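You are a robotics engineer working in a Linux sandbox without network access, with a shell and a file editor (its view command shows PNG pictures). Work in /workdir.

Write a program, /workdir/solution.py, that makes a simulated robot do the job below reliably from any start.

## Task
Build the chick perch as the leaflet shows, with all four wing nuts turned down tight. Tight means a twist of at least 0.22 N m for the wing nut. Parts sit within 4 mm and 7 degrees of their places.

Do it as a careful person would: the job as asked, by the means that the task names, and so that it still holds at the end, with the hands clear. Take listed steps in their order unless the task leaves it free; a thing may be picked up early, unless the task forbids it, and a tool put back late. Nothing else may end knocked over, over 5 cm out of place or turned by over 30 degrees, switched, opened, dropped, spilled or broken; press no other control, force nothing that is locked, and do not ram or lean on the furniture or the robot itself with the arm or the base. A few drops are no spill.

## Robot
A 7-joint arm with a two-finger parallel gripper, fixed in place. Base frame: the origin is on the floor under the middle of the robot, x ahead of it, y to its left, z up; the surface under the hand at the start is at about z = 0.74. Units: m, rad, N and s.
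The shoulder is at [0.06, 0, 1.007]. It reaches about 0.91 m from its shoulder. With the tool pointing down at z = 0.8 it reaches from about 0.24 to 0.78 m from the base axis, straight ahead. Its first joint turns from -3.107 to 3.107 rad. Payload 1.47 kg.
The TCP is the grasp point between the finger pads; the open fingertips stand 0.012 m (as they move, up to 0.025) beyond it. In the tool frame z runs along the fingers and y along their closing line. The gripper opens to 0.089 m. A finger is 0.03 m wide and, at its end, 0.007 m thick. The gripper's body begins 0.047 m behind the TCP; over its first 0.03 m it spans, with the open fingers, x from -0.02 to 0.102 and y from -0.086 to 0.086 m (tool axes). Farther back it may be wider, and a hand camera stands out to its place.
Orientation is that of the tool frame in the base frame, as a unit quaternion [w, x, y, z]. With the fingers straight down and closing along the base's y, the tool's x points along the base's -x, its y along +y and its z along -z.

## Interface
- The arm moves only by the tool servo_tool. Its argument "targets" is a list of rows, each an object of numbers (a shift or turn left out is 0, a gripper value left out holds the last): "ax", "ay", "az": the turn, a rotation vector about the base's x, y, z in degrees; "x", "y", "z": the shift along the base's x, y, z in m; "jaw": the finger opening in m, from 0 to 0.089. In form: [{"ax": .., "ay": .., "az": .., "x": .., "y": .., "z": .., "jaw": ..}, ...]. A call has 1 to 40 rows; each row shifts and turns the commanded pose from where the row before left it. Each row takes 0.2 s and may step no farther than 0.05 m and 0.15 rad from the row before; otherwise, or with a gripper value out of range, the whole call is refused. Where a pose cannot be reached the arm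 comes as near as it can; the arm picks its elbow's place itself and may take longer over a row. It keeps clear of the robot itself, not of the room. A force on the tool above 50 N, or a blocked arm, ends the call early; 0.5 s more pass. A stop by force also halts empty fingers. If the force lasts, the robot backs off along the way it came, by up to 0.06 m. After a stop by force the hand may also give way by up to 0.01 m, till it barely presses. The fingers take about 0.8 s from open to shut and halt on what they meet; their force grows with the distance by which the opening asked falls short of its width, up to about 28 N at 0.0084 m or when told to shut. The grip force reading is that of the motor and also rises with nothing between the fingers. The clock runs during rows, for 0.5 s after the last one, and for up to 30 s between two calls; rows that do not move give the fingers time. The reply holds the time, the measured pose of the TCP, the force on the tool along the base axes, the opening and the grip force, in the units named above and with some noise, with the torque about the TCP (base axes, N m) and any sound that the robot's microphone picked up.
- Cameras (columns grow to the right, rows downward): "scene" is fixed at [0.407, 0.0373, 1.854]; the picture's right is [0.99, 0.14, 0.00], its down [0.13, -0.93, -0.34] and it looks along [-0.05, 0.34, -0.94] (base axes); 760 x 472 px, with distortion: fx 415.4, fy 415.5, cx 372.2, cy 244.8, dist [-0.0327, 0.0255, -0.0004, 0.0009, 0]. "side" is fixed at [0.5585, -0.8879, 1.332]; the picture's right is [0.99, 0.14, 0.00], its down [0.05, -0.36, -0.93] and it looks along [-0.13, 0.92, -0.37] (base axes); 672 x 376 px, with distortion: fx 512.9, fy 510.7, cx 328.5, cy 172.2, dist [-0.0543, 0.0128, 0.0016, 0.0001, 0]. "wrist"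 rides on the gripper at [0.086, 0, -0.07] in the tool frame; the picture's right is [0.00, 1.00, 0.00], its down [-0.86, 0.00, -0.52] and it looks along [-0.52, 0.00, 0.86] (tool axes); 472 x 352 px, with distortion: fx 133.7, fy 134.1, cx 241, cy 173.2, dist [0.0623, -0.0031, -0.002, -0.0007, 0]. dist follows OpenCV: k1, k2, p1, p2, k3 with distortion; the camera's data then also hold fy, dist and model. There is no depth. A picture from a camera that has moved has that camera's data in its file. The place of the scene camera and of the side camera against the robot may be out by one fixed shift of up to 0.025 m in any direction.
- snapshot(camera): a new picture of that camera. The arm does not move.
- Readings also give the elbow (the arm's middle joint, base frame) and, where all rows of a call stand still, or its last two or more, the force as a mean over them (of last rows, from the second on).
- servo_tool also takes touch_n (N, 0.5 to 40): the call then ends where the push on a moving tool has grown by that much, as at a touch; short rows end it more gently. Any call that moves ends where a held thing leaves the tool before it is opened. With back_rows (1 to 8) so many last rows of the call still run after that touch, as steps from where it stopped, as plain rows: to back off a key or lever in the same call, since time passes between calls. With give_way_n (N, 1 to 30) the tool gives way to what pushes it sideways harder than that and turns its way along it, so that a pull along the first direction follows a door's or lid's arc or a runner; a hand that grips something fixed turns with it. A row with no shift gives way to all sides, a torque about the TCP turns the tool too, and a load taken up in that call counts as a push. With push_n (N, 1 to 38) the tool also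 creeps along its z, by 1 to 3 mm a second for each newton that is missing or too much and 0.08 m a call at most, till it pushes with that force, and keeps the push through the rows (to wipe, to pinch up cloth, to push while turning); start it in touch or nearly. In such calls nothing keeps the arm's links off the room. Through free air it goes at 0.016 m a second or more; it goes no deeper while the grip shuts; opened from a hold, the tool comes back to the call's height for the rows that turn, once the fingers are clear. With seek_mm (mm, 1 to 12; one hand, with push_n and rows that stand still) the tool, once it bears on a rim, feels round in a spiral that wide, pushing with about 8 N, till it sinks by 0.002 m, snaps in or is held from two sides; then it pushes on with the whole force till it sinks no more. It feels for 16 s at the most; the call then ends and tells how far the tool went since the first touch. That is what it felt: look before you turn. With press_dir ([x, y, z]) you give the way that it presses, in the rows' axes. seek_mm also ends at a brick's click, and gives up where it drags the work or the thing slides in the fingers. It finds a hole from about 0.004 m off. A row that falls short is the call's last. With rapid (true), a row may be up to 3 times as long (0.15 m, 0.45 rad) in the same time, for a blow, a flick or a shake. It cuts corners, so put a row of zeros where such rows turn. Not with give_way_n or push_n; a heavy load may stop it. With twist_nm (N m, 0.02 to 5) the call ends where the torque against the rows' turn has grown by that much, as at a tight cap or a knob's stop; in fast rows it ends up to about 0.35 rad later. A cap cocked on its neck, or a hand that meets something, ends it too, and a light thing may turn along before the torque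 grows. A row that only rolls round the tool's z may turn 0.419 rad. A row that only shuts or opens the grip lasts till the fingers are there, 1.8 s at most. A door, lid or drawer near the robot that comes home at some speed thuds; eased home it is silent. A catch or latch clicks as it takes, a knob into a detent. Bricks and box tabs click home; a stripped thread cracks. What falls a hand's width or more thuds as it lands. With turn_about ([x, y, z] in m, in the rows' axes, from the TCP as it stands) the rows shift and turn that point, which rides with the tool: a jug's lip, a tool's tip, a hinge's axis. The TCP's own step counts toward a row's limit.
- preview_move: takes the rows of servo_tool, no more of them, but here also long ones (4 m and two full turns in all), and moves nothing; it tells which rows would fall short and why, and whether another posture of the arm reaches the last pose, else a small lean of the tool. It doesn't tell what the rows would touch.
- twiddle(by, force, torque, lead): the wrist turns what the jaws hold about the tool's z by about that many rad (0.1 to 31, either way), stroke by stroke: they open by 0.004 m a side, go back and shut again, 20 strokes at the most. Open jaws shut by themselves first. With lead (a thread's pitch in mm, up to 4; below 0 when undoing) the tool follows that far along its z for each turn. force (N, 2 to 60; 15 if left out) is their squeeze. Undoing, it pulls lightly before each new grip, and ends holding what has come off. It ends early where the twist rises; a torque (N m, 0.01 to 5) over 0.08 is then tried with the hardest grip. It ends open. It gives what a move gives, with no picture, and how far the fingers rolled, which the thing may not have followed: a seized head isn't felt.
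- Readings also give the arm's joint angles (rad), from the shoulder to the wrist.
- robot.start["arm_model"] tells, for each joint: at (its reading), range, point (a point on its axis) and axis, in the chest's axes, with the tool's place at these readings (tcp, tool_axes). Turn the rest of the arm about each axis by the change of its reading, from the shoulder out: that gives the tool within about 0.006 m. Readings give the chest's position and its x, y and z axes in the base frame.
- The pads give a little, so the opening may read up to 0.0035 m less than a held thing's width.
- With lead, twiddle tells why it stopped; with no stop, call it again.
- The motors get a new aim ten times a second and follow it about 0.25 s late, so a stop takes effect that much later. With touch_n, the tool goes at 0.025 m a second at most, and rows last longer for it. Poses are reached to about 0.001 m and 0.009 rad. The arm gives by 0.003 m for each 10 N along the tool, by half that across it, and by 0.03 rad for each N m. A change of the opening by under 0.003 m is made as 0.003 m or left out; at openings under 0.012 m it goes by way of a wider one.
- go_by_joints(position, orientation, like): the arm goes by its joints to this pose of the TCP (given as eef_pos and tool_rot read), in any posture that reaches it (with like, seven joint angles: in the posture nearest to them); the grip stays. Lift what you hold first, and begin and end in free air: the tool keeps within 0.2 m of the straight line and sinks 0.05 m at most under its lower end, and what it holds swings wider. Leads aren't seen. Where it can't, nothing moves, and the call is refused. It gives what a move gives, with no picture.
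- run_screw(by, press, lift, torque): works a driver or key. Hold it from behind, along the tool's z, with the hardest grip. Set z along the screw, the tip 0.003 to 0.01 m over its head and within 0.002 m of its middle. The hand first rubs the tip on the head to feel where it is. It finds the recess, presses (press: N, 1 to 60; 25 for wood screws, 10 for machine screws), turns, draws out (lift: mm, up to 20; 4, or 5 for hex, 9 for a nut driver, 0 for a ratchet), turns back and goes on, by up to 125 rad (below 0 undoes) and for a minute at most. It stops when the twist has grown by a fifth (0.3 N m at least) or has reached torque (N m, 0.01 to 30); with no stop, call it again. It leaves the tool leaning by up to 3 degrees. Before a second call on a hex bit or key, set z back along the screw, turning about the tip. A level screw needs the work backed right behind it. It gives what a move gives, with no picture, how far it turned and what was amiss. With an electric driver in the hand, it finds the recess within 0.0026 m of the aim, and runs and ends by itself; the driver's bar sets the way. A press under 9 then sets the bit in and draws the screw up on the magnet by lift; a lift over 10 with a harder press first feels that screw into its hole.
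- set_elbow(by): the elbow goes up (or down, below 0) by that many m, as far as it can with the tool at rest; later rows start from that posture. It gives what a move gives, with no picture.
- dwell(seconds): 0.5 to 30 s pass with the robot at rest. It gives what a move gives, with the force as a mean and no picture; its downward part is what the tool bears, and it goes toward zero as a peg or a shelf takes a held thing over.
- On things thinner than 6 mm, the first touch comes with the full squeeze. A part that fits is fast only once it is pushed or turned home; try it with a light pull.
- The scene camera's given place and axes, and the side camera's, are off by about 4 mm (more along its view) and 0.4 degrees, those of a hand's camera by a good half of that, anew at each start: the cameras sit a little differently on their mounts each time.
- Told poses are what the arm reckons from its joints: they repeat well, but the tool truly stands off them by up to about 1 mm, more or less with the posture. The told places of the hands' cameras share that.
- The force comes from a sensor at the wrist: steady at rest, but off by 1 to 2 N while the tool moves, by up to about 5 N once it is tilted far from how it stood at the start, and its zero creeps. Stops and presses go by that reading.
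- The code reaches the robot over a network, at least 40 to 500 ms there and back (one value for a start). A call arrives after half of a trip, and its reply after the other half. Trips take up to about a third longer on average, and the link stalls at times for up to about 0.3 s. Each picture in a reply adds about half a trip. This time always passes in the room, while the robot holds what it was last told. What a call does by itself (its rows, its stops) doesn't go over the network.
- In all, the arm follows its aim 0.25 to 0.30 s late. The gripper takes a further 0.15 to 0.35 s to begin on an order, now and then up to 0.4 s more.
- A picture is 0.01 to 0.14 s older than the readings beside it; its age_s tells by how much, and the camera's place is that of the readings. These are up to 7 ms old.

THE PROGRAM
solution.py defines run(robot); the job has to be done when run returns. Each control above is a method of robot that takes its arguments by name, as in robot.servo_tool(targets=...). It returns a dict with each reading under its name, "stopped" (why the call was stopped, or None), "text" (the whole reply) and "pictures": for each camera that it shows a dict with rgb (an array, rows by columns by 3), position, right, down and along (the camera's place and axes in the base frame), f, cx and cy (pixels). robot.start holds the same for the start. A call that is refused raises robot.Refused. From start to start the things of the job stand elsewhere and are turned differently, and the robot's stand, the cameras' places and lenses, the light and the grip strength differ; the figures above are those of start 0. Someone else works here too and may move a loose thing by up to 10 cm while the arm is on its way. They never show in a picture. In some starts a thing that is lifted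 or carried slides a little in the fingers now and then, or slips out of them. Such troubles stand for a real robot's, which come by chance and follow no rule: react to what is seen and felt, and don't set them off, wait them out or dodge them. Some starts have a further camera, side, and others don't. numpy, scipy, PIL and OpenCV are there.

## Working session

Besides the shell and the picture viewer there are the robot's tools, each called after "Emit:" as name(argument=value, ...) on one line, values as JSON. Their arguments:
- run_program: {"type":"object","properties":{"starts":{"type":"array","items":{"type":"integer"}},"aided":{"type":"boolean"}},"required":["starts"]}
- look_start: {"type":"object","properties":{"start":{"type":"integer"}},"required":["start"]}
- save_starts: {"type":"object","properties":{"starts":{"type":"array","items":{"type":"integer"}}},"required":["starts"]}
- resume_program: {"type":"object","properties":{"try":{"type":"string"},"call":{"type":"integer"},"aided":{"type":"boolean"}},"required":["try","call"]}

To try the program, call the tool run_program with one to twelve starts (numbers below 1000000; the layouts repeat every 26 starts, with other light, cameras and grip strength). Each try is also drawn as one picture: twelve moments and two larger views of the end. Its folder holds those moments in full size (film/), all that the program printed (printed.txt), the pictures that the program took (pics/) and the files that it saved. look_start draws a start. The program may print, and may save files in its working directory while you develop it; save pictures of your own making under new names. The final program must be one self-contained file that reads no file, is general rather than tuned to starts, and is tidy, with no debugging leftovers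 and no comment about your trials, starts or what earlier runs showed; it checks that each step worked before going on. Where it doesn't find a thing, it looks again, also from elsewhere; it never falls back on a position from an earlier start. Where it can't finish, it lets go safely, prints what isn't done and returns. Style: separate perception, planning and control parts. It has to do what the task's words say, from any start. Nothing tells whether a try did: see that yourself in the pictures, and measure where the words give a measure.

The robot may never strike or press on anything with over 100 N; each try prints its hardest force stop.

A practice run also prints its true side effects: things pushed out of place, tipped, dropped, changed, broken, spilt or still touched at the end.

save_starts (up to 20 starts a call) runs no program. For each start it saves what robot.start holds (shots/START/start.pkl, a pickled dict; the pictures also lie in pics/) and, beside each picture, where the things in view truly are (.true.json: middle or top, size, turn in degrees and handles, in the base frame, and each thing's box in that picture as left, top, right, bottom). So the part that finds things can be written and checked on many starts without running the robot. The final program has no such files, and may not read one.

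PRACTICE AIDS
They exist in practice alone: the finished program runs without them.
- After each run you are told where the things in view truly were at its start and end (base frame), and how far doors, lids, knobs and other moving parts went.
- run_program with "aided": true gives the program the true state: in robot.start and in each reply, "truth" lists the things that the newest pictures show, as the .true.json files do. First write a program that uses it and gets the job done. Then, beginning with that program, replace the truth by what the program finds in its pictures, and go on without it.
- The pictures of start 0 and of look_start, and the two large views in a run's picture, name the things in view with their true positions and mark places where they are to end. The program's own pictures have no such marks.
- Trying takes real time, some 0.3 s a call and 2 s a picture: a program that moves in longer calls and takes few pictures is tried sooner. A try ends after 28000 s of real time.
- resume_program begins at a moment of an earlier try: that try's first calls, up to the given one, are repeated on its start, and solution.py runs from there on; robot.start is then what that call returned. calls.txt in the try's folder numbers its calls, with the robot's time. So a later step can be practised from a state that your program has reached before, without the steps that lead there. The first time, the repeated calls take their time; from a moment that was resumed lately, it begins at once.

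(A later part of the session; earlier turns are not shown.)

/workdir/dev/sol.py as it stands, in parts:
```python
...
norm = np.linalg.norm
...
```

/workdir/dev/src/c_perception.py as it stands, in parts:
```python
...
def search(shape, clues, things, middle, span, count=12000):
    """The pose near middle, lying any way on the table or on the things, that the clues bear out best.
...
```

Emit:
run_program(starts=[406,407,408,409,410,411,412,413], aided=true)

```text
start 406: the program ran to its end; ended at 2004 s after 819 calls; force stops 0; side effects: none; picture: runs/049_start406/film.png
truly, at the start (base frame, m): pale rail middle [0.457, 0.314, 0.749], turned -4.0 degrees; stained rail middle [0.455, 0.406, 0.749], turned -8.0 degrees; stained rail middle [0.476, 0.607, 0.749], turned -164.0 degrees; round spacer middle [0.46, -0.244, 0.762], turned 83.0 degrees; round spacer middle [0.46, -0.124, 0.762], turned 177.0 degrees; round spacer middle [0.303, -0.262, 0.762], turned -131.0 degrees; round spacer middle [0.328, -0.186, 0.762], turned 164.0 degrees; round spacer middle [0.3, -0.03, 0.762], turned 18.0 degrees; round spacer middle [0.352, -0.119, 0.762], turned -103.0 degrees; wooden peg middle [0.76, -0.168, 0.767], turned -150.0 degrees; wooden peg middle [0.558, -0.355, 0.77], turned 20.0 degrees; treat cup middle [0.565, -0.25, 0.784], turned -90.0 degrees; small mirror middle [0.565, -0.325, 0.806], turned 0.0 degrees; wing nut middle [0.723, -0.234, 0.75], turned 158.0 degrees; wing nut middle [0.677, 0.039, 0.75], turned 4.0 degrees; wing nut middle [0.398, -0.276, 0.75], turned -159.0 degrees
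truly, at the end (base frame, m): pale rail middle [0.379, 0.101, 0.779], turned 90.0 degrees; stained rail middle [0.463, 0.101, 0.832], turned 90.0 degrees; stained rail middle [0.548, 0.101, 0.877], turned 90.0 degrees; round spacer middle [0.548, -0.024, 0.8], turned 124.0 degrees; round spacer middle [0.464, -0.024, 0.8], turned 165.0 degrees; round spacer middle [0.55, 0.225, 0.8], turned -42.0 degrees; round spacer middle [0.464, 0.226, 0.8], turned -136.0 degrees; round spacer middle [0.549, -0.024, 0.845], turned 17.0 degrees; round spacer middle [0.55, 0.226, 0.845], turned -58.0 degrees; wooden peg middle [0.379, 0.225, 0.779], turned 145.0 degrees; wooden peg middle [0.378, -0.024, 0.779], turned 101.0 degrees; treat cup middle [0.463, 0.101, 0.846], turned 0.0 degrees; small mirror middle [0.548, 0.101, 0.913], turned -90.0 degrees; wing nut middle [0.464, 0.225, 0.852], turned -25.0 degrees; wing nut middle [0.464, -0.025, 0.852], turned 121.0 degrees; wing nut middle [0.549, 0.225, 0.897], turned -33.0 degrees
The chick perch is built.
cpu 219 s, views 241, calls 819

start 407: the program ran to its end; ended at 1228 s after 558 calls; force stops 0; side effects: none; picture: runs/049_start407/film.png
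truly, at the start (base frame, m): pale rail middle [0.064, 0.662, 0.749], turned 38.0 degrees; stained rail middle [0.005, 0.716, 0.749], turned 45.0 degrees; stained rail middle [-0.039, 0.754, 0.749], turned 45.0 degrees; round spacer middle [0.317, 0.295, 0.762], turned -45.0 degrees; round spacer middle [0.38, 0.154, 0.762], turned -175.0 degrees; round spacer middle [0.39, 0.311, 0.762], turned -100.0 degrees; round spacer middle [0.428, 0.238, 0.762], turned 29.0 degrees; round spacer middle [0.066, 0.421, 0.762], turned 36.0 degrees; round spacer middle [0.701, 0.382, 0.762], turned -113.0 degrees; wooden peg middle [0.673, 0.291, 0.767], turned 53.0 degrees; wooden peg middle [0.444, 0.555, 0.767], turned -147.0 degrees; treat cup middle [0.541, 0.329, 0.784], turned -45.0 degrees; small mirror middle [0.594, 0.276, 0.806], turned 45.0 degrees; wing nut middle [0.531, 0.558, 0.75], turned -5.0 degrees; wing nut middle [0.54, 0.162, 0.75], turned -142.0 degrees; wing nut middle [0.465, 0.297, 0.75], turned -75.0 degrees
truly, at the end (base frame, m): pale rail middle [0.163, 0.447, 0.779], turned 135.0 degrees; stained rail middle [0.222, 0.506, 0.832], turned -45.0 degrees; stained rail middle [0.284, 0.567, 0.877], turned -45.0 degrees; round spacer middle [0.135, 0.596, 0.8], turned 1.0 degrees; round spacer middle [0.372, 0.479, 0.845], turned -144.0 degrees; round spacer middle [0.195, 0.655, 0.8], turned -60.0 degrees; round spacer middle [0.312, 0.418, 0.8], turned 74.0 degrees; round spacer middle [0.372, 0.479, 0.8], turned 10.0 degrees; round spacer middle [0.195, 0.656, 0.845], turned -68.0 degrees; wooden peg middle [0.252, 0.358, 0.779], turned 89.0 degrees; wooden peg middle [0.075, 0.535, 0.779], turned -121.0 degrees; treat cup middle [0.223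, 0.506, 0.846], turned 45.0 degrees; small mirror middle [0.283, 0.567, 0.913], turned -45.0 degrees; wing nut middle [0.371, 0.478, 0.897], turned 180.0 degrees; wing nut middle [0.311, 0.418, 0.852], turned 3.0 degrees; wing nut middle [0.194, 0.655, 0.897], turned 19.0 degrees
#462 wing nut slipped out of fingers
The chick perch is built.
cpu 71 s, views 133, calls 558

start 408: the program ran to its end; ended at 1287 s after 578 calls; force stops 0; side effects: none; picture: runs/049_start408/film.png
truly, at the start (base frame, m): pale rail middle [0.123, 0.607, 0.749], turned 36.0 degrees; stained rail middle [-0.036, 0.757, 0.749], turned 56.0 degrees; stained rail middle [0.031, 0.647, 0.749], turned 45.0 degrees; round spacer middle [0.394, 0.199, 0.762], turned 82.0 degrees; round spacer middle [0.267, 0.236, 0.762], turned -134.0 degrees; round spacer middle [0.641, 0.046, 0.762], turned -129.0 degrees; round spacer middle [0.512, 0.216, 0.762], turned -46.0 degrees; round spacer middle [0.475, 0.318, 0.762], turned 179.0 degrees; round spacer middle [0.555, 0.47, 0.762], turned 147.0 degrees; wooden peg middle [0.477, 0.505, 0.767], turned 120.0 degrees; wooden peg middle [0.57, 0.108, 0.767], turned 46.0 degrees; treat cup middle [0.612, 0.258, 0.784], turned -45.0 degrees; small mirror middle [0.665, 0.205, 0.806], turned 45.0 degrees; wing nut middle [0.46, 0.083, 0.75], turned -38.0 degrees; wing nut middle [0.541, 0.176, 0.75], turned -157.0 degrees; wing nut middle [0.617, 0.403, 0.75], turned 79.0 degrees
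truly, at the end (base frame, m): pale rail middle [0.234, 0.374, 0.779], turned 135.0 degrees; stained rail middle [0.353, 0.495, 0.877], turned -45.0 degrees; stained rail middle [0.294, 0.435, 0.832], turned 136.0 degrees; round spacer middle [0.443, 0.407, 0.8], turned 90.0 degrees; round spacer middle [0.383, 0.347, 0.8], turned -104.0 degrees; round spacer middle [0.443, 0.407, 0.845], turned -85.0 degrees; round spacer middle [0.206, 0.522, 0.8], turned 0.0 degrees; round spacer middle [0.266, 0.582, 0.845], turned -113.0 degrees; round spacer middle [0.266, 0.582, 0.8], turned -173.0 degrees; wooden peg middle [0.145, 0.462, 0.779], turned 153.0 degrees; wooden peg middle [0.323, 0.286, 0.779], turned 74.0 degrees; treat cup middle [0.294, 0.435, 0.846], turned 45.0 degrees; small mirror middle [0.353, 0.495, 0.913], turned -45.0 degrees; wing nut middle [0.443, 0.406, 0.897], turned 169.0 degrees; wing nut middle [0.383, 0.346, 0.852], turned -9.0 degrees; wing nut middle [0.205, 0.522, 0.852], turned 12.0 degrees
#379 wing nut slipped out of fingers
The chick perch is built.
cpu 79 s, views 138, calls 578

start 409: the program ran to its end; ended at 1261 s after 528 calls; force stops 0; side effects: none; picture: runs/049_start409/film.png
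truly, at the start (base frame, m): pale rail middle [0.455, 0.287, 0.749], turned -5.0 degrees; stained rail middle [0.481, 0.37, 0.749], turned -4.0 degrees; stained rail middle [0.468, 0.487, 0.749], turned -176.0 degrees; round spacer middle [0.491, -0.309, 0.762], turned -100.0 degrees; round spacer middle [0.307, -0.292, 0.762], turned 35.0 degrees; round spacer middle [0.404, -0.298, 0.762], turned -154.0 degrees; round spacer middle [0.641, -0.235, 0.762], turned 161.0 degrees; round spacer middle [0.288, -0.192, 0.762], turned -160.0 degrees; round spacer middle [0.456, -0.402, 0.762], turned 77.0 degrees; wooden peg middle [0.327, -0.371, 0.767], turned -79.0 degrees; wooden peg middle [0.646, 0.041, 0.767], turned -26.0 degrees; treat cup middle [0.565, -0.3, 0.784], turned -90.0 degrees; small mirror middle [0.565, -0.375, 0.806], turned 0.0 degrees; wing nut middle [0.373, -0.236, 0.75], turned 61.0 degrees; wing nut middle [0.391, -0.168, 0.75], turned 63.0 degrees; wing nut middle [0.297, 0.036, 0.75], turned -169.0 degrees
truly, at the end (base frame, m): pale rail middle [0.38, 0.049, 0.779], turned 90.0 degrees; stained rail middle [0.465, 0.05, 0.832], turned 90.0 degrees; stained rail middle [0.55, 0.049, 0.877], turned -90.0 degrees; round spacer middle [0.549, 0.175, 0.845], turned -57.0 degrees; round spacer middle [0.465, -0.076, 0.8], turned 50.0 degrees; round spacer middle [0.548, 0.175, 0.8], turned -84.0 degrees; round spacer middle [0.551, -0.075, 0.845], turned 161.0 degrees; round spacer middle [0.464, 0.174, 0.8], turned -84.0 degrees; round spacer middle [0.551, -0.075, 0.8], turned 108.0 degrees; wooden peg middle [0.379, 0.174, 0.779], turned 15.0 degrees; wooden peg middle [0.381, -0.076, 0.779], turned -43.0 degrees; treat cup middle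 [0.465, 0.05, 0.846], turned 0.0 degrees; small mirror middle [0.55, 0.05, 0.913], turned -90.0 degrees; wing nut middle [0.55, -0.075, 0.897], turned -62.0 degrees; wing nut middle [0.549, 0.175, 0.897], turned -39.0 degrees; wing nut middle [0.465, -0.075, 0.852], turned -69.0 degrees
The chick perch is built.
cpu 66 s, views 128, calls 528

start 410: the program ran to its end; ended at 1345 s after 554 calls; force stops 0; side effects: none; picture: runs/049_start410/film.png
truly, at the start (base frame, m): pale rail middle [0.446, 0.307, 0.749], turned 0.0 degrees; stained rail middle [0.492, 0.398, 0.749], turned 12.0 degrees; stained rail middle [0.464, 0.551, 0.749], turned 0.0 degrees; round spacer middle [0.388, -0.199, 0.762], turned -27.0 degrees; round spacer middle [0.485, -0.29, 0.762], turned -45.0 degrees; round spacer middle [0.601, -0.412, 0.762], turned 136.0 degrees; round spacer middle [0.291, -0.06, 0.762], turned 51.0 degrees; round spacer middle [0.456, -0.153, 0.762], turned -76.0 degrees; round spacer middle [0.723, -0.114, 0.762], turned 80.0 degrees; wooden peg middle [0.292, 0.023, 0.767], turned -56.0 degrees; wooden peg middle [0.284, -0.149, 0.767], turned 43.0 degrees; treat cup middle [0.565, -0.25, 0.784], turned -90.0 degrees; small mirror middle [0.565, -0.325, 0.806], turned 0.0 degrees; wing nut middle [0.69, -0.322, 0.75], turned 111.0 degrees; wing nut middle [0.347, -0.38, 0.75], turned 24.0 degrees; wing nut middle [0.615, -0.109, 0.75], turned -169.0 degrees
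truly, at the end (base frame, m): pale rail middle [0.378, 0.1, 0.779], turned 90.0 degrees; stained rail middle [0.463, 0.1, 0.832], turned 90.0 degrees; stained rail middle [0.548, 0.099, 0.877], turned 90.0 degrees; round spacer middle [0.548, 0.226, 0.8], turned 35.0 degrees; round spacer middle [0.548, 0.225, 0.845], turned 45.0 degrees; round spacer middle [0.549, -0.024, 0.845], turned 165.0 degrees; round spacer middle [0.548, -0.024, 0.8], turned 69.0 degrees; round spacer middle [0.464, 0.226, 0.8], turned -31.0 degrees; round spacer middle [0.464, -0.025, 0.8], turned 65.0 degrees; wooden peg middle [0.378, 0.225, 0.779], turned -26.0 degrees; wooden peg middle [0.378, -0.025, 0.779], turned 81.0 degrees; treat cup middle [0.463, 0.101, 0.846], turned 0.0 degrees; small mirror middle [0.548, 0.1, 0.913], turned -90.0 degrees; wing nut middle [0.463, -0.025, 0.852], turned -59.0 degrees; wing nut middle [0.463, 0.225, 0.852], turned 141.0 degrees; wing nut middle [0.548, 0.225, 0.897], turned -33.0 degrees
#338 wing nut is no longer where it was
The chick perch is built.
cpu 78 s, views 138, calls 554

start 411: the program ran to its end; ended at 1458 s after 659 calls; force stops 0; side effects: none; picture: runs/049_start411/film.png
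truly, at the start (base frame, m): pale rail middle [0.152, 0.574, 0.749], turned 45.0 degrees; stained rail middle [0.075, 0.64, 0.749], turned 50.0 degrees; stained rail middle [-0.006, 0.749, 0.749], turned -123.0 degrees; round spacer middle [0.33, 0.169, 0.762], turned 49.0 degrees; round spacer middle [0.503, 0.044, 0.762], turned 9.0 degrees; round spacer middle [0.468, 0.236, 0.762], turned 26.0 degrees; round spacer middle [0.63, -0.005, 0.762], turned 120.0 degrees; round spacer middle [0.544, 0.12, 0.762], turned -157.0 degrees; round spacer middle [0.758, 0.267, 0.762], turned -176.0 degrees; wooden peg middle [0.537, 0.513, 0.767], turned 11.0 degrees; wooden peg middle [0.657, 0.417, 0.767], turned -27.0 degrees; treat cup middle [0.647, 0.223, 0.784], turned -45.0 degrees; small mirror middle [0.7, 0.17, 0.806], turned 45.0 degrees; wing nut middle [0.241, 0.256, 0.75], turned -136.0 degrees; wing nut middle [0.694, 0.095, 0.75], turned -5.0 degrees; wing nut middle [0.355, 0.112, 0.75], turned -38.0 degrees
truly, at the end (base frame, m): pale rail middle [0.27, 0.338, 0.779], turned 134.0 degrees; stained rail middle [0.33, 0.399, 0.832], turned 135.0 degrees; stained rail middle [0.39, 0.457, 0.877], turned 135.0 degrees; round spacer middle [0.419, 0.309, 0.8], turned 33.0 degrees; round spacer middle [0.243, 0.487, 0.8], turned 88.0 degrees; round spacer middle [0.479, 0.368, 0.845], turned 70.0 degrees; round spacer middle [0.479, 0.369, 0.8], turned 166.0 degrees; round spacer middle [0.303, 0.547, 0.8], turned -106.0 degrees; round spacer middle [0.304, 0.547, 0.845], turned -133.0 degrees; wooden peg middle [0.357, 0.249, 0.779], turned 14.0 degrees; wooden peg middle [0.182, 0.428, 0.779], turned 11.0 degrees; treat cup middle [0.331, 0.399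, 0.846], turned 45.0 degrees; small mirror middle [0.39, 0.458, 0.913], turned -45.0 degrees; wing nut middle [0.418, 0.31, 0.852], turned 159.0 degrees; wing nut middle [0.303, 0.547, 0.897], turned 179.0 degrees; wing nut middle [0.242, 0.487, 0.852], turned -169.0 degrees
#356 wing nut slipped out of fingers
#414 wing nut slipped out of fingers
#443 wing nut has shifted in fingers
#552 wing nut slipped out of fingers
The chick perch is built.
cpu 92 s, views 155, calls 659

start 412: the program ran to its end; ended at 1392 s after 599 calls; force stops 0; side effects: none; picture: runs/049_start412/film.png
truly, at the start (base frame, m): pale rail middle [0.074, 0.601, 0.749], turned 47.0 degrees; stained rail middle [0.022, 0.679, 0.749], turned 47.0 degrees; stained rail middle [-0.046, 0.763, 0.749], turned -130.0 degrees; round spacer middle [0.146, 0.348, 0.762], turned 85.0 degrees; round spacer middle [0.495, 0.227, 0.762], turned -167.0 degrees; round spacer middle [0.629, 0.426, 0.762], turned -166.0 degrees; round spacer middle [0.431, 0.191, 0.762], turned 50.0 degrees; round spacer middle [0.202, 0.296, 0.762], turned 54.0 degrees; round spacer middle [0.473, 0.326, 0.762], turned 76.0 degrees; wooden peg middle [0.423, 0.072, 0.767], turned -111.0 degrees; wooden peg middle [0.488, 0.47, 0.767], turned 70.0 degrees; treat cup middle [0.576, 0.293, 0.784], turned -45.0 degrees; small mirror middle [0.629, 0.24, 0.806], turned 45.0 degrees; wing nut middle [0.548, 0.154, 0.75], turned 97.0 degrees; wing nut middle [0.316, 0.187, 0.75], turned 165.0 degrees; wing nut middle [0.704, 0.241, 0.75], turned 76.0 degrees
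truly, at the end (base frame, m): pale rail middle [0.199, 0.41, 0.779], turned 135.0 degrees; stained rail middle [0.258, 0.471, 0.832], turned 135.0 degrees; stained rail middle [0.318, 0.531, 0.877], turned 135.0 degrees; round spacer middle [0.407, 0.441, 0.8], turned 57.0 degrees; round spacer middle [0.231, 0.618, 0.8], turned -116.0 degrees; round spacer middle [0.408, 0.442, 0.845], turned -150.0 degrees; round spacer middle [0.348, 0.382, 0.8], turned 93.0 degrees; round spacer middle [0.171, 0.558, 0.8], turned 68.0 degrees; round spacer middle [0.231, 0.619, 0.845], turned 106.0 degrees; wooden peg middle [0.11, 0.498, 0.779], turned -31.0 degrees; wooden peg middle [0.287, 0.322, 0.779], turned 90.0 degrees; treat cup middle [0.258, 0.47, 0.846], turned 45.0 degrees; small mirror middle [0.318, 0.531, 0.913], turned -45.0 degrees; wing nut middle [0.17, 0.558, 0.852], turned -161.0 degrees; wing nut middle [0.347, 0.382, 0.852], turned 177.0 degrees; wing nut middle [0.407, 0.442, 0.897], turned -7.0 degrees
#332 wing nut slipped out of fingers
#351 wing nut is no longer where it was
The chick perch is built.
cpu 88 s, views 148, calls 599

start 413: the program ran to its end; ended at 1301 s after 592 calls; force stops 0; side effects: none; picture: runs/049_start413/film.png
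truly, at the start (base frame, m): pale rail middle [0.131, 0.659, 0.749], turned 48.0 degrees; stained rail middle [0.107, 0.735, 0.749], turned -139.0 degrees; stained rail middle [0.002, 0.784, 0.749], turned 35.0 degrees; round spacer middle [0.502, 0.226, 0.762], turned 134.0 degrees; round spacer middle [0.436, 0.117, 0.762], turned 32.0 degrees; round spacer middle [0.392, 0.186, 0.762], turned 116.0 degrees; round spacer middle [0.561, 0.287, 0.762], turned -172.0 degrees; round spacer middle [0.407, 0.262, 0.762], turned -103.0 degrees; round spacer middle [0.551, 0.168, 0.762], turned -73.0 degrees; wooden peg middle [0.69, 0.188, 0.767], turned -123.0 degrees; wooden peg middle [0.524, 0.088, 0.767], turned 167.0 degrees; treat cup middle [0.612, 0.329, 0.784], turned -45.0 degrees; small mirror middle [0.665, 0.276, 0.806], turned 45.0 degrees; wing nut middle [0.48, 0.273, 0.75], turned 47.0 degrees; wing nut middle [0.754, 0.307, 0.75], turned -29.0 degrees; wing nut middle [0.474, 0.634, 0.75], turned -145.0 degrees
truly, at the end (base frame, m): pale rail middle [0.234, 0.444, 0.779], turned 135.0 degrees; stained rail middle [0.294, 0.504, 0.832], turned 135.0 degrees; stained rail middle [0.356, 0.564, 0.877], turned 135.0 degrees; round spacer middle [0.208, 0.593, 0.8], turned 179.0 degrees; round spacer middle [0.383, 0.415, 0.8], turned 90.0 degrees; round spacer middle [0.269, 0.652, 0.8], turned -172.0 degrees; round spacer middle [0.443, 0.475, 0.8], turned -150.0 degrees; round spacer middle [0.269, 0.653, 0.845], turned -60.0 degrees; round spacer middle [0.444, 0.475, 0.845], turned -43.0 degrees; wooden peg middle [0.322, 0.355, 0.779], turned -76.0 degrees; wooden peg middle [0.147, 0.534, 0.779], turned -135.0 degrees; treat cup middle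 [0.295, 0.504, 0.846], turned 45.0 degrees; small mirror middle [0.356, 0.564, 0.913], turned -46.0 degrees; wing nut middle [0.383, 0.415, 0.852], turned 167.0 degrees; wing nut middle [0.268, 0.652, 0.897], turned -177.0 degrees; wing nut middle [0.443, 0.474, 0.897], turned -11.0 degrees
#188 spacer is no longer where it was
The chick perch is built.
cpu 87 s, views 148, calls 592
```

```bash
cd /workdir/runs; grep -h -A1 "twist_nm': 0.4" 049_start413/log.txt | cut -c1-230 | head -6; python3 - <<'E'
import glob,re
T=[]
for d in sorted(glob.glob('/workdir/runs/04[789]_*')):
    ls=[l for l in open(d+'/log.txt') if "twist_nm': 0.4" in l]
    t=[float(re.search(r"T \[([^\]]*)\]",l).group(1).split(',')[2]) for l in ls if 'stopped' in l]
    T+=t
    if len(ls)!=4 or len(t)!=4: print(d,len(ls),t)
print(len(T),min(T),max(T))
E
```

```text
      #406 servo 30 [  0.   0.   0. -60.]  {'twist_nm': 0.4} -> [383.9 415.  873. ] F [0.2, 0.4, 0.3] T [-0.15, 0.09, 0.09] g 0.0143 q [ 61  17 -10   3  79] stopped in row 16: the torque grew by the amount asked; the  
      #407 servo 1 [0. 0. 0. 0.] [0.048]  -> [383.8 415.  873.1] F [0.21, 0.54, -0.15] T [-0.08, 0.04, 0.0] g 0.0479 q [ 61  17 -10   3  79]  
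--
      #441 servo 30 [  0.   0.   0. -60.]  {'twist_nm': 0.4} -> [207.1 593.2 873.4] F [0.0, 0.6, 0.6] T [-0.06, 0.02, -0.07] g 0.014 q [81 32 -7  4 80] stopped in row 20: the torque grew by the amount asked; the  
      #442 servo 1 [0. 0. 0. 0.] [0.048]  -> [207.1 593.2 873.4] F [0.13, 0.31, 0.0] T [-0.04, 0.05, 0.0] g 0.0479 q [81 32 -7  4 80]  
--
96 -0.18 0.24
```

Emit:
run_program(starts=[414,415,416,417,418,419,420,421], aided=true)

```text
start 414: the program ran to its end; ended at 1393 s after 641 calls; force stops 0; side effects: none; picture: runs/050_start414/film.png
truly, at the start (base frame, m): pale rail middle [0.472, 0.335, 0.749], turned 4.0 degrees; stained rail middle [0.441, 0.403, 0.749], turned 1.0 degrees; stained rail middle [0.497, 0.508, 0.749], turned -17.0 degrees; round spacer middle [0.34, -0.376, 0.762], turned -23.0 degrees; round spacer middle [0.464, -0.378, 0.762], turned -20.0 degrees; round spacer middle [0.402, -0.171, 0.762], turned 67.0 degrees; round spacer middle [0.279, -0.236, 0.762], turned 81.0 degrees; round spacer middle [0.694, -0.26, 0.762], turned -7.0 degrees; round spacer middle [0.468, -0.161, 0.762], turned -77.0 degrees; wooden peg middle [0.691, -0.101, 0.767], turned 154.0 degrees; wooden peg middle [0.522, -0.137, 0.767], turned 40.0 degrees; treat cup middle [0.565, -0.25, 0.784], turned -90.0 degrees; small mirror middle [0.565, -0.325, 0.806], turned 0.0 degrees; wing nut middle [0.646, -0.334, 0.75], turned 29.0 degrees; wing nut middle [0.693, -0.387, 0.75], turned -170.0 degrees; wing nut middle [0.303, -0.03, 0.75], turned 142.0 degrees
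truly, at the end (base frame, m): pale rail middle [0.381, 0.1, 0.779], turned 90.0 degrees; stained rail middle [0.466, 0.101, 0.832], turned 91.0 degrees; stained rail middle [0.55, 0.102, 0.877], turned 90.0 degrees; round spacer middle [0.551, -0.024, 0.845], turned 37.0 degrees; round spacer middle [0.55, -0.023, 0.8], turned 29.0 degrees; round spacer middle [0.467, -0.024, 0.8], turned 67.0 degrees; round spacer middle [0.55, 0.226, 0.8], turned 162.0 degrees; round spacer middle [0.55, 0.225, 0.845], turned 50.0 degrees; round spacer middle [0.465, 0.226, 0.8], turned -32.0 degrees; wooden peg middle [0.381, -0.025, 0.779], turned 170.0 degrees; wooden peg middle [0.38, 0.225, 0.779], turned 57.0 degrees; treat cup middle [0.465, 0.101, 0.846], turned 1.0 degrees; small mirror middle [0.55, 0.101, 0.913], turned -90.0 degrees; wing nut middle [0.551, -0.024, 0.897], turned 122.0 degrees; wing nut middle [0.55, 0.226, 0.897], turned -34.0 degrees; wing nut middle [0.466, -0.025, 0.852], turned -63.0 degrees
#179 peg has not gone home
#400 stained rail has not gone home
The chick perch is built.
cpu 75 s, views 143, calls 641

start 415: the program ran to its end; ended at 1329 s after 599 calls; force stops 0; side effects: none; picture: runs/050_start415/film.png
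truly, at the start (base frame, m): pale rail middle [0.179, 0.541, 0.749], turned 46.0 degrees; stained rail middle [0.107, 0.604, 0.749], turned 42.0 degrees; stained rail middle [0.027, 0.685, 0.749], turned 25.0 degrees; round spacer middle [0.411, 0.166, 0.762], turned 162.0 degrees; round spacer middle [0.454, 0.106, 0.762], turned -112.0 degrees; round spacer middle [0.77, 0.286, 0.762], turned 49.0 degrees; round spacer middle [0.195, 0.297, 0.762], turned 1.0 degrees; round spacer middle [0.499, 0.015, 0.762], turned 178.0 degrees; round spacer middle [0.695, 0.321, 0.762], turned -76.0 degrees; wooden peg middle [0.577, 0.424, 0.767], turned -97.0 degrees; wooden peg middle [0.485, 0.263, 0.767], turned -115.0 degrees; treat cup middle [0.647, 0.223, 0.784], turned -45.0 degrees; small mirror middle [0.7, 0.17, 0.806], turned 45.0 degrees; wing nut middle [0.571, 0.237, 0.75], turned -26.0 degrees; wing nut middle [0.626, 0.072, 0.75], turned -62.0 degrees; wing nut middle [0.538, 0.198, 0.75], turned 89.0 degrees
truly, at the end (base frame, m): pale rail middle [0.268, 0.339, 0.779], turned 135.0 degrees; stained rail middle [0.328, 0.399, 0.832], turned 135.0 degrees; stained rail middle [0.388, 0.459, 0.877], turned 135.0 degrees; round spacer middle [0.24, 0.487, 0.8], turned -152.0 degrees; round spacer middle [0.476, 0.369, 0.8], turned -86.0 degrees; round spacer middle [0.3, 0.548, 0.845], turned 95.0 degrees; round spacer middle [0.477, 0.37, 0.845], turned -14.0 degrees; round spacer middle [0.3, 0.547, 0.8], turned -124.0 degrees; round spacer middle [0.416, 0.309, 0.8], turned -91.0 degrees; wooden peg middle [0.18, 0.428, 0.779], turned -65.0 degrees; wooden peg middle [0.356, 0.25, 0.779], turned -98.0 degrees; treat cup middle [0.327, 0.399,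 0.846], turned 45.0 degrees; small mirror middle [0.389, 0.459, 0.913], turned -45.0 degrees; wing nut middle [0.3, 0.547, 0.897], turned -168.0 degrees; wing nut middle [0.24, 0.487, 0.852], turned -167.0 degrees; wing nut middle [0.416, 0.31, 0.852], turned 164.0 degrees
The chick perch is built.
cpu 65 s, views 130, calls 599

start 416: the program ran to its end; ended at 2974 s after 1105 calls; force stops 0; side effects: none; picture: runs/050_start416/film.png
truly, at the start (base frame, m): pale rail middle [0.161, 0.561, 0.749], turned 41.0 degrees; stained rail middle [0.104, 0.603, 0.749], turned 42.0 degrees; stained rail middle [0.052, 0.699, 0.749], turned 42.0 degrees; round spacer middle [0.64, 0.353, 0.762], turned -178.0 degrees; round spacer middle [0.514, -0.016, 0.762], turned -54.0 degrees; round spacer middle [0.703, 0.064, 0.762], turned -164.0 degrees; round spacer middle [0.253, 0.224, 0.762], turned 76.0 degrees; round spacer middle [0.586, 0.162, 0.762], turned 90.0 degrees; round spacer middle [0.475, 0.137, 0.762], turned 125.0 degrees; wooden peg middle [0.519, 0.324, 0.765], turned 5.0 degrees; wooden peg middle [0.608, 0.061, 0.767], turned -56.0 degrees; treat cup middle [0.647, 0.223, 0.784], turned -45.0 degrees; small mirror middle [0.7, 0.17, 0.806], turned 45.0 degrees; wing nut middle [0.415, 0.187, 0.75], turned -114.0 degrees; wing nut middle [0.661, 0.126, 0.75], turned -28.0 degrees; wing nut middle [0.39, 0.123, 0.75], turned -88.0 degrees
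truly, at the end (base frame, m): pale rail middle [0.268, 0.339, 0.779], turned 134.0 degrees; stained rail middle [0.328, 0.398, 0.832], turned 134.0 degrees; stained rail middle [0.39, 0.457, 0.877], turned 135.0 degrees; round spacer middle [0.476, 0.369, 0.8], turned -161.0 degrees; round spacer middle [0.302, 0.547, 0.8], turned 10.0 degrees; round spacer middle [0.477, 0.368, 0.845], turned -120.0 degrees; round spacer middle [0.241, 0.488, 0.8], turned 105.0 degrees; round spacer middle [0.302, 0.548, 0.845], turned 119.0 degrees; round spacer middle [0.415, 0.309, 0.8], turned 124.0 degrees; wooden peg middle [0.355, 0.25, 0.779], turned 25.0 degrees; wooden peg middle [0.18, 0.428, 0.779], turned 19.0 degrees; treat cup middle [0.328, 0.398, 0.846], turned 44.0 degrees; small mirror middle [0.39, 0.457, 0.913], turned -45.0 degrees; wing nut middle [0.241, 0.487, 0.852], turned -168.0 degrees; wing nut middle [0.476, 0.368, 0.897], turned 163.0 degrees; wing nut middle [0.416, 0.308, 0.852], turned -18.0 degrees
#382 hand met something on its way to peg
#722 stained rail slipped out of fingers
#748 stained rail slipped out of fingers
#839 wing nut has shifted in fingers
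#897 wing nut slipped out of fingers
The chick perch is built.
cpu 358 s, views 365, calls 1105

start 417: the program ran to its end; ended at 1347 s after 591 calls; force stops 0; side effects: none; picture: runs/050_start417/film.png
truly, at the start (base frame, m): pale rail middle [0.523, 0.379, 0.749], turned -5.0 degrees; stained rail middle [0.466, 0.452, 0.749], turned -2.0 degrees; stained rail middle [0.466, 0.592, 0.749], turned -168.0 degrees; round spacer middle [0.37, -0.092, 0.762], turned 99.0 degrees; round spacer middle [0.69, -0.259, 0.762], turned -168.0 degrees; round spacer middle [0.335, -0.308, 0.762], turned 122.0 degrees; round spacer middle [0.457, -0.224, 0.762], turned -41.0 degrees; round spacer middle [0.666, -0.335, 0.762], turned -70.0 degrees; round spacer middle [0.67, -0.179, 0.762], turned -126.0 degrees; wooden peg middle [0.533, -0.123, 0.77], turned -156.0 degrees; wooden peg middle [0.374, -0.219, 0.767], turned 104.0 degrees; treat cup middle [0.565, -0.2, 0.784], turned -90.0 degrees; small mirror middle [0.565, -0.275, 0.806], turned 0.0 degrees; wing nut middle [0.465, -0.099, 0.75], turned 95.0 degrees; wing nut middle [0.631, -0.265, 0.75], turned 91.0 degrees; wing nut middle [0.29, 0.043, 0.75], turned -53.0 degrees
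truly, at the end (base frame, m): pale rail middle [0.377, 0.149, 0.779], turned 90.0 degrees; stained rail middle [0.463, 0.149, 0.832], turned 90.0 degrees; stained rail middle [0.548, 0.149, 0.877], turned 90.0 degrees; round spacer middle [0.463, 0.024, 0.8], turned 143.0 degrees; round spacer middle [0.549, 0.024, 0.845], turned -153.0 degrees; round spacer middle [0.463, 0.274, 0.8], turned -163.0 degrees; round spacer middle [0.547, 0.274, 0.845], turned -12.0 degrees; round spacer middle [0.548, 0.024, 0.8], turned -46.0 degrees; round spacer middle [0.548, 0.274, 0.8], turned -75.0 degrees; wooden peg middle [0.378, 0.024, 0.779], turned -118.0 degrees; wooden peg middle [0.378, 0.273, 0.779], turned -177.0 degrees; treat cup middle [0.463, 0.148, 0.846], turned 0.0 degrees; small mirror middle [0.547, 0.149, 0.913], turned -90.0 degrees; wing nut middle [0.462, 0.274, 0.852], turned -23.0 degrees; wing nut middle [0.548, 0.024, 0.897], turned -57.0 degrees; wing nut middle [0.463, 0.024, 0.852], turned 129.0 degrees
The chick perch is built.
cpu 80 s, views 143, calls 591

start 418: the program ran to its end; ended at 1506 s after 571 calls; force stops 0; side effects: none; picture: runs/050_start418/film.png
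truly, at the start (base frame, m): pale rail middle [0.154, 0.6, 0.749], turned 46.0 degrees; stained rail middle [0.092, 0.653, 0.749], turned 37.0 degrees; stained rail middle [0.005, 0.741, 0.749], turned -133.0 degrees; round spacer middle [0.504, 0.098, 0.762], turned -56.0 degrees; round spacer middle [0.697, 0.083, 0.762], turned 48.0 degrees; round spacer middle [0.36, 0.191, 0.762], turned 48.0 degrees; round spacer middle [0.434, 0.114, 0.762], turned -122.0 degrees; round spacer middle [0.277, 0.201, 0.762], turned -34.0 degrees; round spacer middle [0.515, -0.003, 0.762], turned 143.0 degrees; wooden peg middle [0.707, 0.139, 0.767], turned -46.0 degrees; wooden peg middle [0.585, 0.348, 0.767], turned -29.0 degrees; treat cup middle [0.612, 0.258, 0.784], turned -45.0 degrees; small mirror middle [0.665, 0.205, 0.806], turned 45.0 degrees; wing nut middle [0.596, 0.056, 0.75], turned -107.0 degrees; wing nut middle [0.563, 0.191, 0.75], turned -32.0 degrees; wing nut middle [0.515, 0.267, 0.75], turned 78.0 degrees
truly, at the end (base frame, m): pale rail middle [0.233, 0.374, 0.779], turned 135.0 degrees; stained rail middle [0.293, 0.434, 0.832], turned 135.0 degrees; stained rail middle [0.353, 0.494, 0.877], turned 135.0 degrees; round spacer middle [0.443, 0.405, 0.845], turned -28.0 degrees; round spacer middle [0.265, 0.582, 0.845], turned 121.0 degrees; round spacer middle [0.206, 0.522, 0.8], turned 91.0 degrees; round spacer middle [0.265, 0.582, 0.8], turned -55.0 degrees; round spacer middle [0.382, 0.346, 0.8], turned -19.0 degrees; round spacer middle [0.443, 0.406, 0.8], turned -179.0 degrees; wooden peg middle [0.322, 0.286, 0.779], turned -19.0 degrees; wooden peg middle [0.146, 0.462, 0.779], turned -1.0 degrees; treat cup middle [0.294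, 0.434, 0.846], turned 45.0 degrees; small mirror middle [0.354, 0.494, 0.913], turned -45.0 degrees; wing nut middle [0.442, 0.406, 0.897], turned -10.0 degrees; wing nut middle [0.265, 0.582, 0.897], turned -166.0 degrees; wing nut middle [0.205, 0.522, 0.852], turned -155.0 degrees
The chick perch is built.
cpu 77 s, views 138, calls 571

start 419: the program ran to its end; ended at 1288 s after 571 calls; force stops 0; side effects: none; picture: runs/050_start419/film.png
truly, at the start (base frame, m): pale rail middle [0.076, 0.606, 0.749], turned 39.0 degrees; stained rail middle [0.034, 0.705, 0.749], turned 45.0 degrees; stained rail middle [-0.068, 0.759, 0.749], turned 47.0 degrees; round spacer middle [0.425, 0.121, 0.762], turned -102.0 degrees; round spacer middle [0.316, 0.225, 0.762], turned -70.0 degrees; round spacer middle [0.753, 0.302, 0.762], turned 103.0 degrees; round spacer middle [0.443, 0.546, 0.762], turned -75.0 degrees; round spacer middle [0.541, 0.116, 0.762], turned 31.0 degrees; round spacer middle [0.649, 0.155, 0.762], turned -71.0 degrees; wooden peg middle [0.332, 0.634, 0.767], turned 6.0 degrees; wooden peg middle [0.562, 0.19, 0.767], turned 160.0 degrees; treat cup middle [0.576, 0.293, 0.784], turned -45.0 degrees; small mirror middle [0.629, 0.24, 0.806], turned 45.0 degrees; wing nut middle [0.481, 0.598, 0.75], turned -170.0 degrees; wing nut middle [0.585, 0.393, 0.75], turned -179.0 degrees; wing nut middle [0.678, 0.264, 0.75], turned -138.0 degrees
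truly, at the end (base frame, m): pale rail middle [0.199, 0.411, 0.779], turned 135.0 degrees; stained rail middle [0.259, 0.47, 0.832], turned -46.0 degrees; stained rail middle [0.319, 0.531, 0.877], turned 135.0 degrees; round spacer middle [0.232, 0.619, 0.8], turned -41.0 degrees; round spacer middle [0.172, 0.559, 0.8], turned -40.0 degrees; round spacer middle [0.232, 0.619, 0.845], turned 149.0 degrees; round spacer middle [0.348, 0.381, 0.8], turned -60.0 degrees; round spacer middle [0.408, 0.441, 0.8], turned 59.0 degrees; round spacer middle [0.408, 0.441, 0.845], turned -27.0 degrees; wooden peg middle [0.111, 0.5, 0.779], turned -121.0 degrees; wooden peg middle [0.286, 0.322, 0.779], turned -150.0 degrees; treat cup middle [0.26, 0.47, 0.846], turned 45.0 degrees; small mirror middle [0.319, 0.53, 0.913], turned -45.0 degrees; wing nut middle [0.171, 0.559, 0.852], turned 7.0 degrees; wing nut middle [0.347, 0.381, 0.852], turned -8.0 degrees; wing nut middle [0.232, 0.619, 0.897], turned 11.0 degrees
The chick perch is built.
cpu 66 s, views 132, calls 571

start 420: the program ran to its end; ended at 1316 s after 552 calls; force stops 0; side effects: none; picture: runs/050_start420/film.png
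truly, at the start (base frame, m): pale rail middle [0.497, 0.332, 0.749], turned -5.0 degrees; stained rail middle [0.49, 0.433, 0.749], turned -6.0 degrees; stained rail middle [0.512, 0.57, 0.749], turned -159.0 degrees; round spacer middle [0.344, -0.082, 0.762], turned 173.0 degrees; round spacer middle [0.557, -0.149, 0.762], turned -94.0 degrees; round spacer middle [0.404, -0.215, 0.762], turned 51.0 degrees; round spacer middle [0.337, 0.125, 0.762], turned 108.0 degrees; round spacer middle [0.819, -0.253, 0.762], turned -88.0 degrees; round spacer middle [0.435, -0.105, 0.762], turned 177.0 degrees; wooden peg middle [0.466, -0.291, 0.767], turned -1.0 degrees; wooden peg middle [0.679, 0.079, 0.767], turned -67.0 degrees; treat cup middle [0.615, -0.25, 0.784], turned -90.0 degrees; small mirror middle [0.615, -0.325, 0.806], turned 0.0 degrees; wing nut middle [0.491, -0.178, 0.75], turned -61.0 degrees; wing nut middle [0.4, -0.321, 0.75], turned 142.0 degrees; wing nut middle [0.683, -0.285, 0.75], turned 25.0 degrees
truly, at the end (base frame, m): pale rail middle [0.431, 0.099, 0.779], turned 90.0 degrees; stained rail middle [0.515, 0.1, 0.832], turned 90.0 degrees; stained rail middle [0.6, 0.099, 0.877], turned 90.0 degrees; round spacer middle [0.601, -0.026, 0.8], turned -165.0 degrees; round spacer middle [0.6, 0.224, 0.8], turned -41.0 degrees; round spacer middle [0.516, -0.026, 0.8], turned 51.0 degrees; round spacer middle [0.515, 0.224, 0.8], turned 107.0 degrees; round spacer middle [0.601, 0.224, 0.845], turned -44.0 degrees; round spacer middle [0.6, -0.026, 0.845], turned -123.0 degrees; wooden peg middle [0.43, -0.026, 0.779], turned 29.0 degrees; wooden peg middle [0.43, 0.224, 0.779], turned -34.0 degrees; treat cup middle [0.514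, 0.099, 0.846], turned 0.0 degrees; small mirror middle [0.6, 0.099, 0.913], turned -90.0 degrees; wing nut middle [0.515, 0.224, 0.852], turned 150.0 degrees; wing nut middle [0.515, -0.026, 0.852], turned -59.0 degrees; wing nut middle [0.6, -0.026, 0.897], turned 119.0 degrees
The chick perch is built.
cpu 65 s, views 126, calls 552

start 421: the program ran to its end; ended at 1442 s after 556 calls; force stops 0; side effects: none; picture: runs/050_start421/film.png
truly, at the start (base frame, m): pale rail middle [0.435, 0.384, 0.749], turned -6.0 degrees; stained rail middle [0.46, 0.453, 0.749], turned 0.0 degrees; stained rail middle [0.46, 0.553, 0.749], turned 10.0 degrees; round spacer middle [0.415, -0.07, 0.762], turned 95.0 degrees; round spacer middle [0.409, -0.233, 0.762], turned -117.0 degrees; round spacer middle [0.655, -0.29, 0.762], turned -17.0 degrees; round spacer middle [0.665, -0.001, 0.762], turned 154.0 degrees; round spacer middle [0.294, -0.251, 0.762], turned 98.0 degrees; round spacer middle [0.429, -0.305, 0.762], turned -125.0 degrees; wooden peg middle [0.672, -0.159, 0.767], turned 111.0 degrees; wooden peg middle [0.519, -0.108, 0.767], turned -167.0 degrees; treat cup middle [0.565, -0.2, 0.784], turned -90.0 degrees; small mirror middle [0.565, -0.275, 0.806], turned 0.0 degrees; wing nut middle [0.587, -0.352, 0.75], turned -15.0 degrees; wing nut middle [0.277, 0.101, 0.75], turned 23.0 degrees; wing nut middle [0.328, -0.062, 0.75], turned -10.0 degrees
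truly, at the end (base frame, m): pale rail middle [0.381, 0.15, 0.779], turned 90.0 degrees; stained rail middle [0.551, 0.151, 0.877], turned 90.0 degrees; stained rail middle [0.466, 0.15, 0.832], turned 90.0 degrees; round spacer middle [0.467, 0.275, 0.8], turned 135.0 degrees; round spacer middle [0.466, 0.025, 0.8], turned -46.0 degrees; round spacer middle [0.551, 0.025, 0.845], turned 14.0 degrees; round spacer middle [0.551, 0.025, 0.8], turned 158.0 degrees; round spacer middle [0.55, 0.275, 0.8], turned 160.0 degrees; round spacer middle [0.552, 0.275, 0.845], turned -50.0 degrees; wooden peg middle [0.381, 0.025, 0.779], turned 131.0 degrees; wooden peg middle [0.381, 0.275, 0.779], turned -128.0 degrees; treat cup middle [0.466, 0.15, 0.846], turned 0.0 degrees; small mirror middle [0.551, 0.15, 0.913], turned -90.0 degrees; wing nut middle [0.551, 0.025, 0.897], turned 127.0 degrees; wing nut middle [0.466, 0.025, 0.852], turned 129.0 degrees; wing nut middle [0.466, 0.275, 0.852], turned 154.0 degrees
The chick perch is built.
cpu 72 s, views 131, calls 556
```

```bash
cd /workdir/runs; grep -h -B3 "twist_nm': 0.4" 049_start413/log.txt | cut -c1-260 | head -9; grep -m2 -A3 "0.4" 049_start413/calls.txt | cut -c1-300 | head; python3 - <<'E'
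import glob,re,numpy as np
B=[];rows=[]
for d in sorted(glob.glob('/workdir/runs/04[789]_*')+glob.glob('/workdir/runs/050_*')):
    L=open(d+'/log.txt').read().split('\n')
    for i,l in enumerate(L):
        if "twist_nm': 0.4" in l:
            tz=lambda s: float(re.search(r"T \[([^\]]*)\]",s).group(1).split(',')[2])
            m=re.search(r'row (\d+)',l)
            B.append((tz(L[i-1]),tz(l),tz(L[i+1]),int(m.group(1)) if m else -1))
B=np.array(B); print(len(B)); print(np.percentile(B,[0,5,50,95,100],axis=0))
E
cat 049_start413/printed.txt | tail -3; ls /workdir/dev
```

```text
      #403 servo 23 [ 0.  0.  0. -0.] [0.048, 0.021] {'twist_nm': 0.15} -> [382.  416.3 870.9] F [-0.3, -1.3, -0.3] T [-0.14, 0.03, 0.04] g 0.0217 q [ 64  17 -13   5 110]  
      #404 servo 23 [0. 0. 0. 0.] [0.048, 0.021] {'twist_nm': 0.15} -> [383.6 415.8 871. ] F [-0.1, 0.4, -0.5] T [-0.08, 0.06, 0.05] g 0.0178 q [ 63  17 -12   4  85] stopped in row 23: the torque grew by the amount asked; the  
      #405 servo 5 [ 0.  0.  0. 33.] [0.048, 0.0]  -> [384.  415.9 870.9] F [0.22, 0.76, -0.52] T [-0.07, -0.01, 0.03] g 0.0157 q [59 17 -7  3 53]  
      #406 servo 30 [  0.   0.   0. -60.]  {'twist_nm': 0.4} -> [383.9 415.  873. ] F [0.2, 0.4, 0.3] T [-0.15, 0.09, 0.09] g 0.0143 q [ 61  17 -10   3  79] stopped in row 16: the torque grew by the amount asked; the  
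--
      #438 servo 23 [0. 0. 0. 0.] [0.048, 0.021] {'twist_nm': 0.15} -> [207.7 593.4 871.8] F [1.0, -0.4, 0.1] T [-0.06, 0.05, 0.02] g 0.0217 q [ 86  33 -13   8 108]  
      #439 servo 23 [ 0.  0.  0. -0.] [0.048, 0.021] {'twist_nm': 0.15} -> [206.  593.1 870.7] F [-0.2, 0.4, -0.1] T [-0.06, 0.0, 0.01] g 0.015 q [82 32 -7  5 78] stopped in row 23: the torque grew by the amount asked; the  
      #440 servo 5 [ 0.  0.  0. 33.] [0.048, 0.0]  -> [206.4 593.1 870.5] F [0.11, 0.58, -0.1] T [-0.01, 0.05, 0.07] g 0.015 q [77 32 -1  1 48]  
      #441 servo 30 [  0.   0.   0. -60.]  {'twist_nm': 0.4} -> [207.1 593.2 873.4] F [0.0, 0.6, 0.6] T [-0.06, 0.02, -0.07] g 0.014 q [81 32 -7  4 80] stopped in row 20: the torque grew by the amount asked; the  
90 180.4 s snapshot
91 182.5 s servo_tool
92 186.1 s servo_tool
93 186.2 s snapshot
--
210 407.1 s snapshot
211 409.2 s servo_tool
212 409.3 s snapshot
213 417.0 s servo_tool
129
[[-3.00e-02 -1.90e-01 -4.00e-02 -1.00e+00]
 [-1.00e-02 -1.50e-01 -2.60e-02  1.50e+01]
 [ 3.00e-02  1.00e-02  0.00e+00  1.80e+01]
 [ 7.00e-02  1.70e-01  2.00e-02  2.06e+01]
 [ 1.10e-01  3.10e-01  4.00e-02  2.20e+01]]
#188 spacer is no longer where it was
The chick perch is built.
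cpu 87 s, views 148, calls 592
a1.out
a1.py
a2.out
au.py
build.sh
c1.py
c2.py
c3.py
cal.pkl
cl.sh
core0.py
d1.py
d10.py
d11.py
d12.py
d13.py
d14.py
d15.py
d16.py
d17.py
d18.py
d19.py
d2.py
d20.py
d21.py
d22.py
d23.py
d24.py
d25.py
d26.py
d27.py
d28.py
d29.py
d3.py
d30.py
d31.py
d32.py
d33.py
d34.py
d35.py
d36.py
d37.py
d38.py
d39.py
d4.py
d5.py
d6.out
d6.py
d7.py
d8.py
d9.py
d9b.py
drop_h.py
e1.py
e2.py
e3.py
e4.py
e5.py
ed.py
ev.sh
ev1.py
ev2.py
found.pkl
fs.py
fs2.py
fs3.py
fs4.py
geo1.py
geo2.py
geo3.py
h1.py
h2.py
harness.py
held.pkl
held2.pkl
hs.py
hunts.pkl
lay.py
lg.sh
mkh.py
mkrail.py
mkres.py
mksc.py
o1.txt
o2.txt
o_040_start1036.txt
o_040_start230.txt
p1.npy
pegres.pkl
pegs.pkl
pl1.py
pl2.py
plugs.pkl
px.pkl
px2.pkl
q1.py
r1.py
r2.py
r3.py
railres.pkl
scenes.pkl
sm.py
sol.py
src
src_bak1
src_bak2
src_bak3
src_bak4
src_bak5
src_bak6
src_bak7
src_bak8
src_bak9
t.py
t1.py
t2.py
t3.py
t4.py
t5.py
t6.py
t7.py
t8.py
t9.py
util.py
vis.py
vw.py
xlib.py
```

```bash
cd /workdir/runs; python3 - <<'E'
import glob,re,numpy as np
B=[]
for d in sorted(glob.glob('/workdir/runs/04[789]_*')+glob.glob('/workdir/runs/050_*')):
    L=open(d+'/log.txt').read().split('\n')
    for i,l in enumerate(L):
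        if "twist_nm': 0.4" in l:
            tz=lambda s: float(re.search(r"T \[([^\]]*)\]",s).group(1).split(',')[2])
            B.append((tz(l),d[-12:],l.split()[0],tz(L[i-1])))
print(sorted(B)[:6])
E
sed -n 404,408p 049_start413/calls.txt
cat > /workdir/solution.py <<'E'
import numpy as np
def run(robot):
    def yaw(r):
        w,x,y,z=r['tool_rot']; return np.degrees(2*np.arctan2(y,x))
    def nut():
        s=robot.snapshot(camera='wrist'); ts=[t for t in s.get('truth',[]) if 'nut' in t['name']]
        t=min(ts,key=lambda t:np.linalg.norm(np.array(t['centre'][:2])-p[:2])); return t['yaw'],t['centre']
    r=robot.start; p=np.array(r['eef_pos']); y0=yaw(r)
    print(r['text'][:260]); print(nut())
    for i in range(30):
        r=robot.servo_tool(targets=[{'az':-0.7},{},{}])
        print('%.1f:%.2f'%(yaw(r)-y0,r['wrist_torque'][2]),end=' ')
        if i%3==2: print('nut',nut()[0])
        if r['wrist_torque'][2]>0.55: break
    print(nut())
E
```

```text
[(-0.19, '050_start420', '#495', 0.0), (-0.18, '047_start397', '#582', 0.01), (-0.16, '048_start401', '#417', -0.02), (-0.16, '048_start403', '#490', 0.02), (-0.15, '047_start391', '#494', 0.04), (-0.15, '049_start410', '#394', 0.02)]
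404 832.8 s servo_tool
405 835.9 s servo_tool
406 839.6 s servo_tool
407 841.0 s servo_tool
408 842.9 s servo_tool
```

Emit:
resume_program(try="050_start420", call=495, aided=true)

```text
start 420: the program ran to its end; ended at 1221 s after 19 calls; force stops 0; side effects: perch nut3 is still touched; picture: runs/051_start420/film.png
truly, at the start (base frame, m): pale rail middle [0.497, 0.332, 0.749], turned -5.0 degrees; stained rail middle [0.49, 0.433, 0.749], turned -6.0 degrees; stained rail middle [0.512, 0.57, 0.749], turned -159.0 degrees; round spacer middle [0.344, -0.082, 0.762], turned 173.0 degrees; round spacer middle [0.557, -0.149, 0.762], turned -94.0 degrees; round spacer middle [0.404, -0.215, 0.762], turned 51.0 degrees; round spacer middle [0.337, 0.125, 0.762], turned 108.0 degrees; round spacer middle [0.819, -0.253, 0.762], turned -88.0 degrees; round spacer middle [0.435, -0.105, 0.762], turned 177.0 degrees; wooden peg middle [0.466, -0.291, 0.767], turned -1.0 degrees; wooden peg middle [0.679, 0.079, 0.767], turned -67.0 degrees; treat cup middle [0.615, -0.25, 0.784], turned -90.0 degrees; small mirror middle [0.615, -0.325, 0.806], turned 0.0 degrees; wing nut middle [0.491, -0.178, 0.75], turned -61.0 degrees; wing nut middle [0.4, -0.321, 0.75], turned 142.0 degrees; wing nut middle [0.683, -0.285, 0.75], turned 25.0 degrees
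truly, at the end (base frame, m): pale rail middle [0.431, 0.099, 0.779], turned 90.0 degrees; stained rail middle [0.515, 0.1, 0.832], turned 90.0 degrees; stained rail middle [0.6, 0.099, 0.877], turned 90.0 degrees; round spacer middle [0.6, -0.026, 0.8], turned -165.0 degrees; round spacer middle [0.6, 0.224, 0.8], turned -41.0 degrees; round spacer middle [0.516, -0.026, 0.8], turned 51.0 degrees; round spacer middle [0.515, 0.224, 0.8], turned 107.0 degrees; round spacer middle [0.601, 0.224, 0.845], turned -44.0 degrees; round spacer middle [0.6, -0.026, 0.845], turned -123.0 degrees; wooden peg middle [0.43, -0.025, 0.779], turned 29.0 degrees; wooden peg middle [0.43, 0.224, 0.779], turned -34.0 degrees; treat cup middle [0.615, -0.25, 0.784], turned -90.0 degrees; small mirror middle [0.615, -0.325, 0.806], turned 0.0 degrees; wing nut middle [0.515, 0.224, 0.852], turned 150.0 degrees; wing nut middle [0.515, -0.026, 0.852], turned -59.0 degrees; wing nut middle [0.6, -0.026, 0.897], turned 119.0 degrees
clock: 1200.3
eef_pos: [0.5995, 0.2245, 0.917]
tool_rot: [-0.003, 0.879, -0.477, -0.001]
contact_force: [-0.9, 0.8, 0.4]
wrist_torque: [-0.06, -0.16, -0.19]
finger_gap: 0.0144
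gripper_force: 28.1
joint angles: [0.513, 0.426, -0.147, 1.627, 0.073, 1.091, 1.34]

(150.0, [0.515, 0.224, 0.852])
-0.2:0.10 -0.8:0.18 -1.4:0.16 nut 150.0
-1.9:0.42 -2.5:0.46 -3.4:0.31 nut 150.0
-4.0:0.35 -4.9:0.50 -5.3:0.40 nut 150.0
-6.1:0.38 -6.8:0.36 -7.2:0.34 nut 150.0
-8.1:0.56 (150.0, [0.515, 0.224, 0.852])
```

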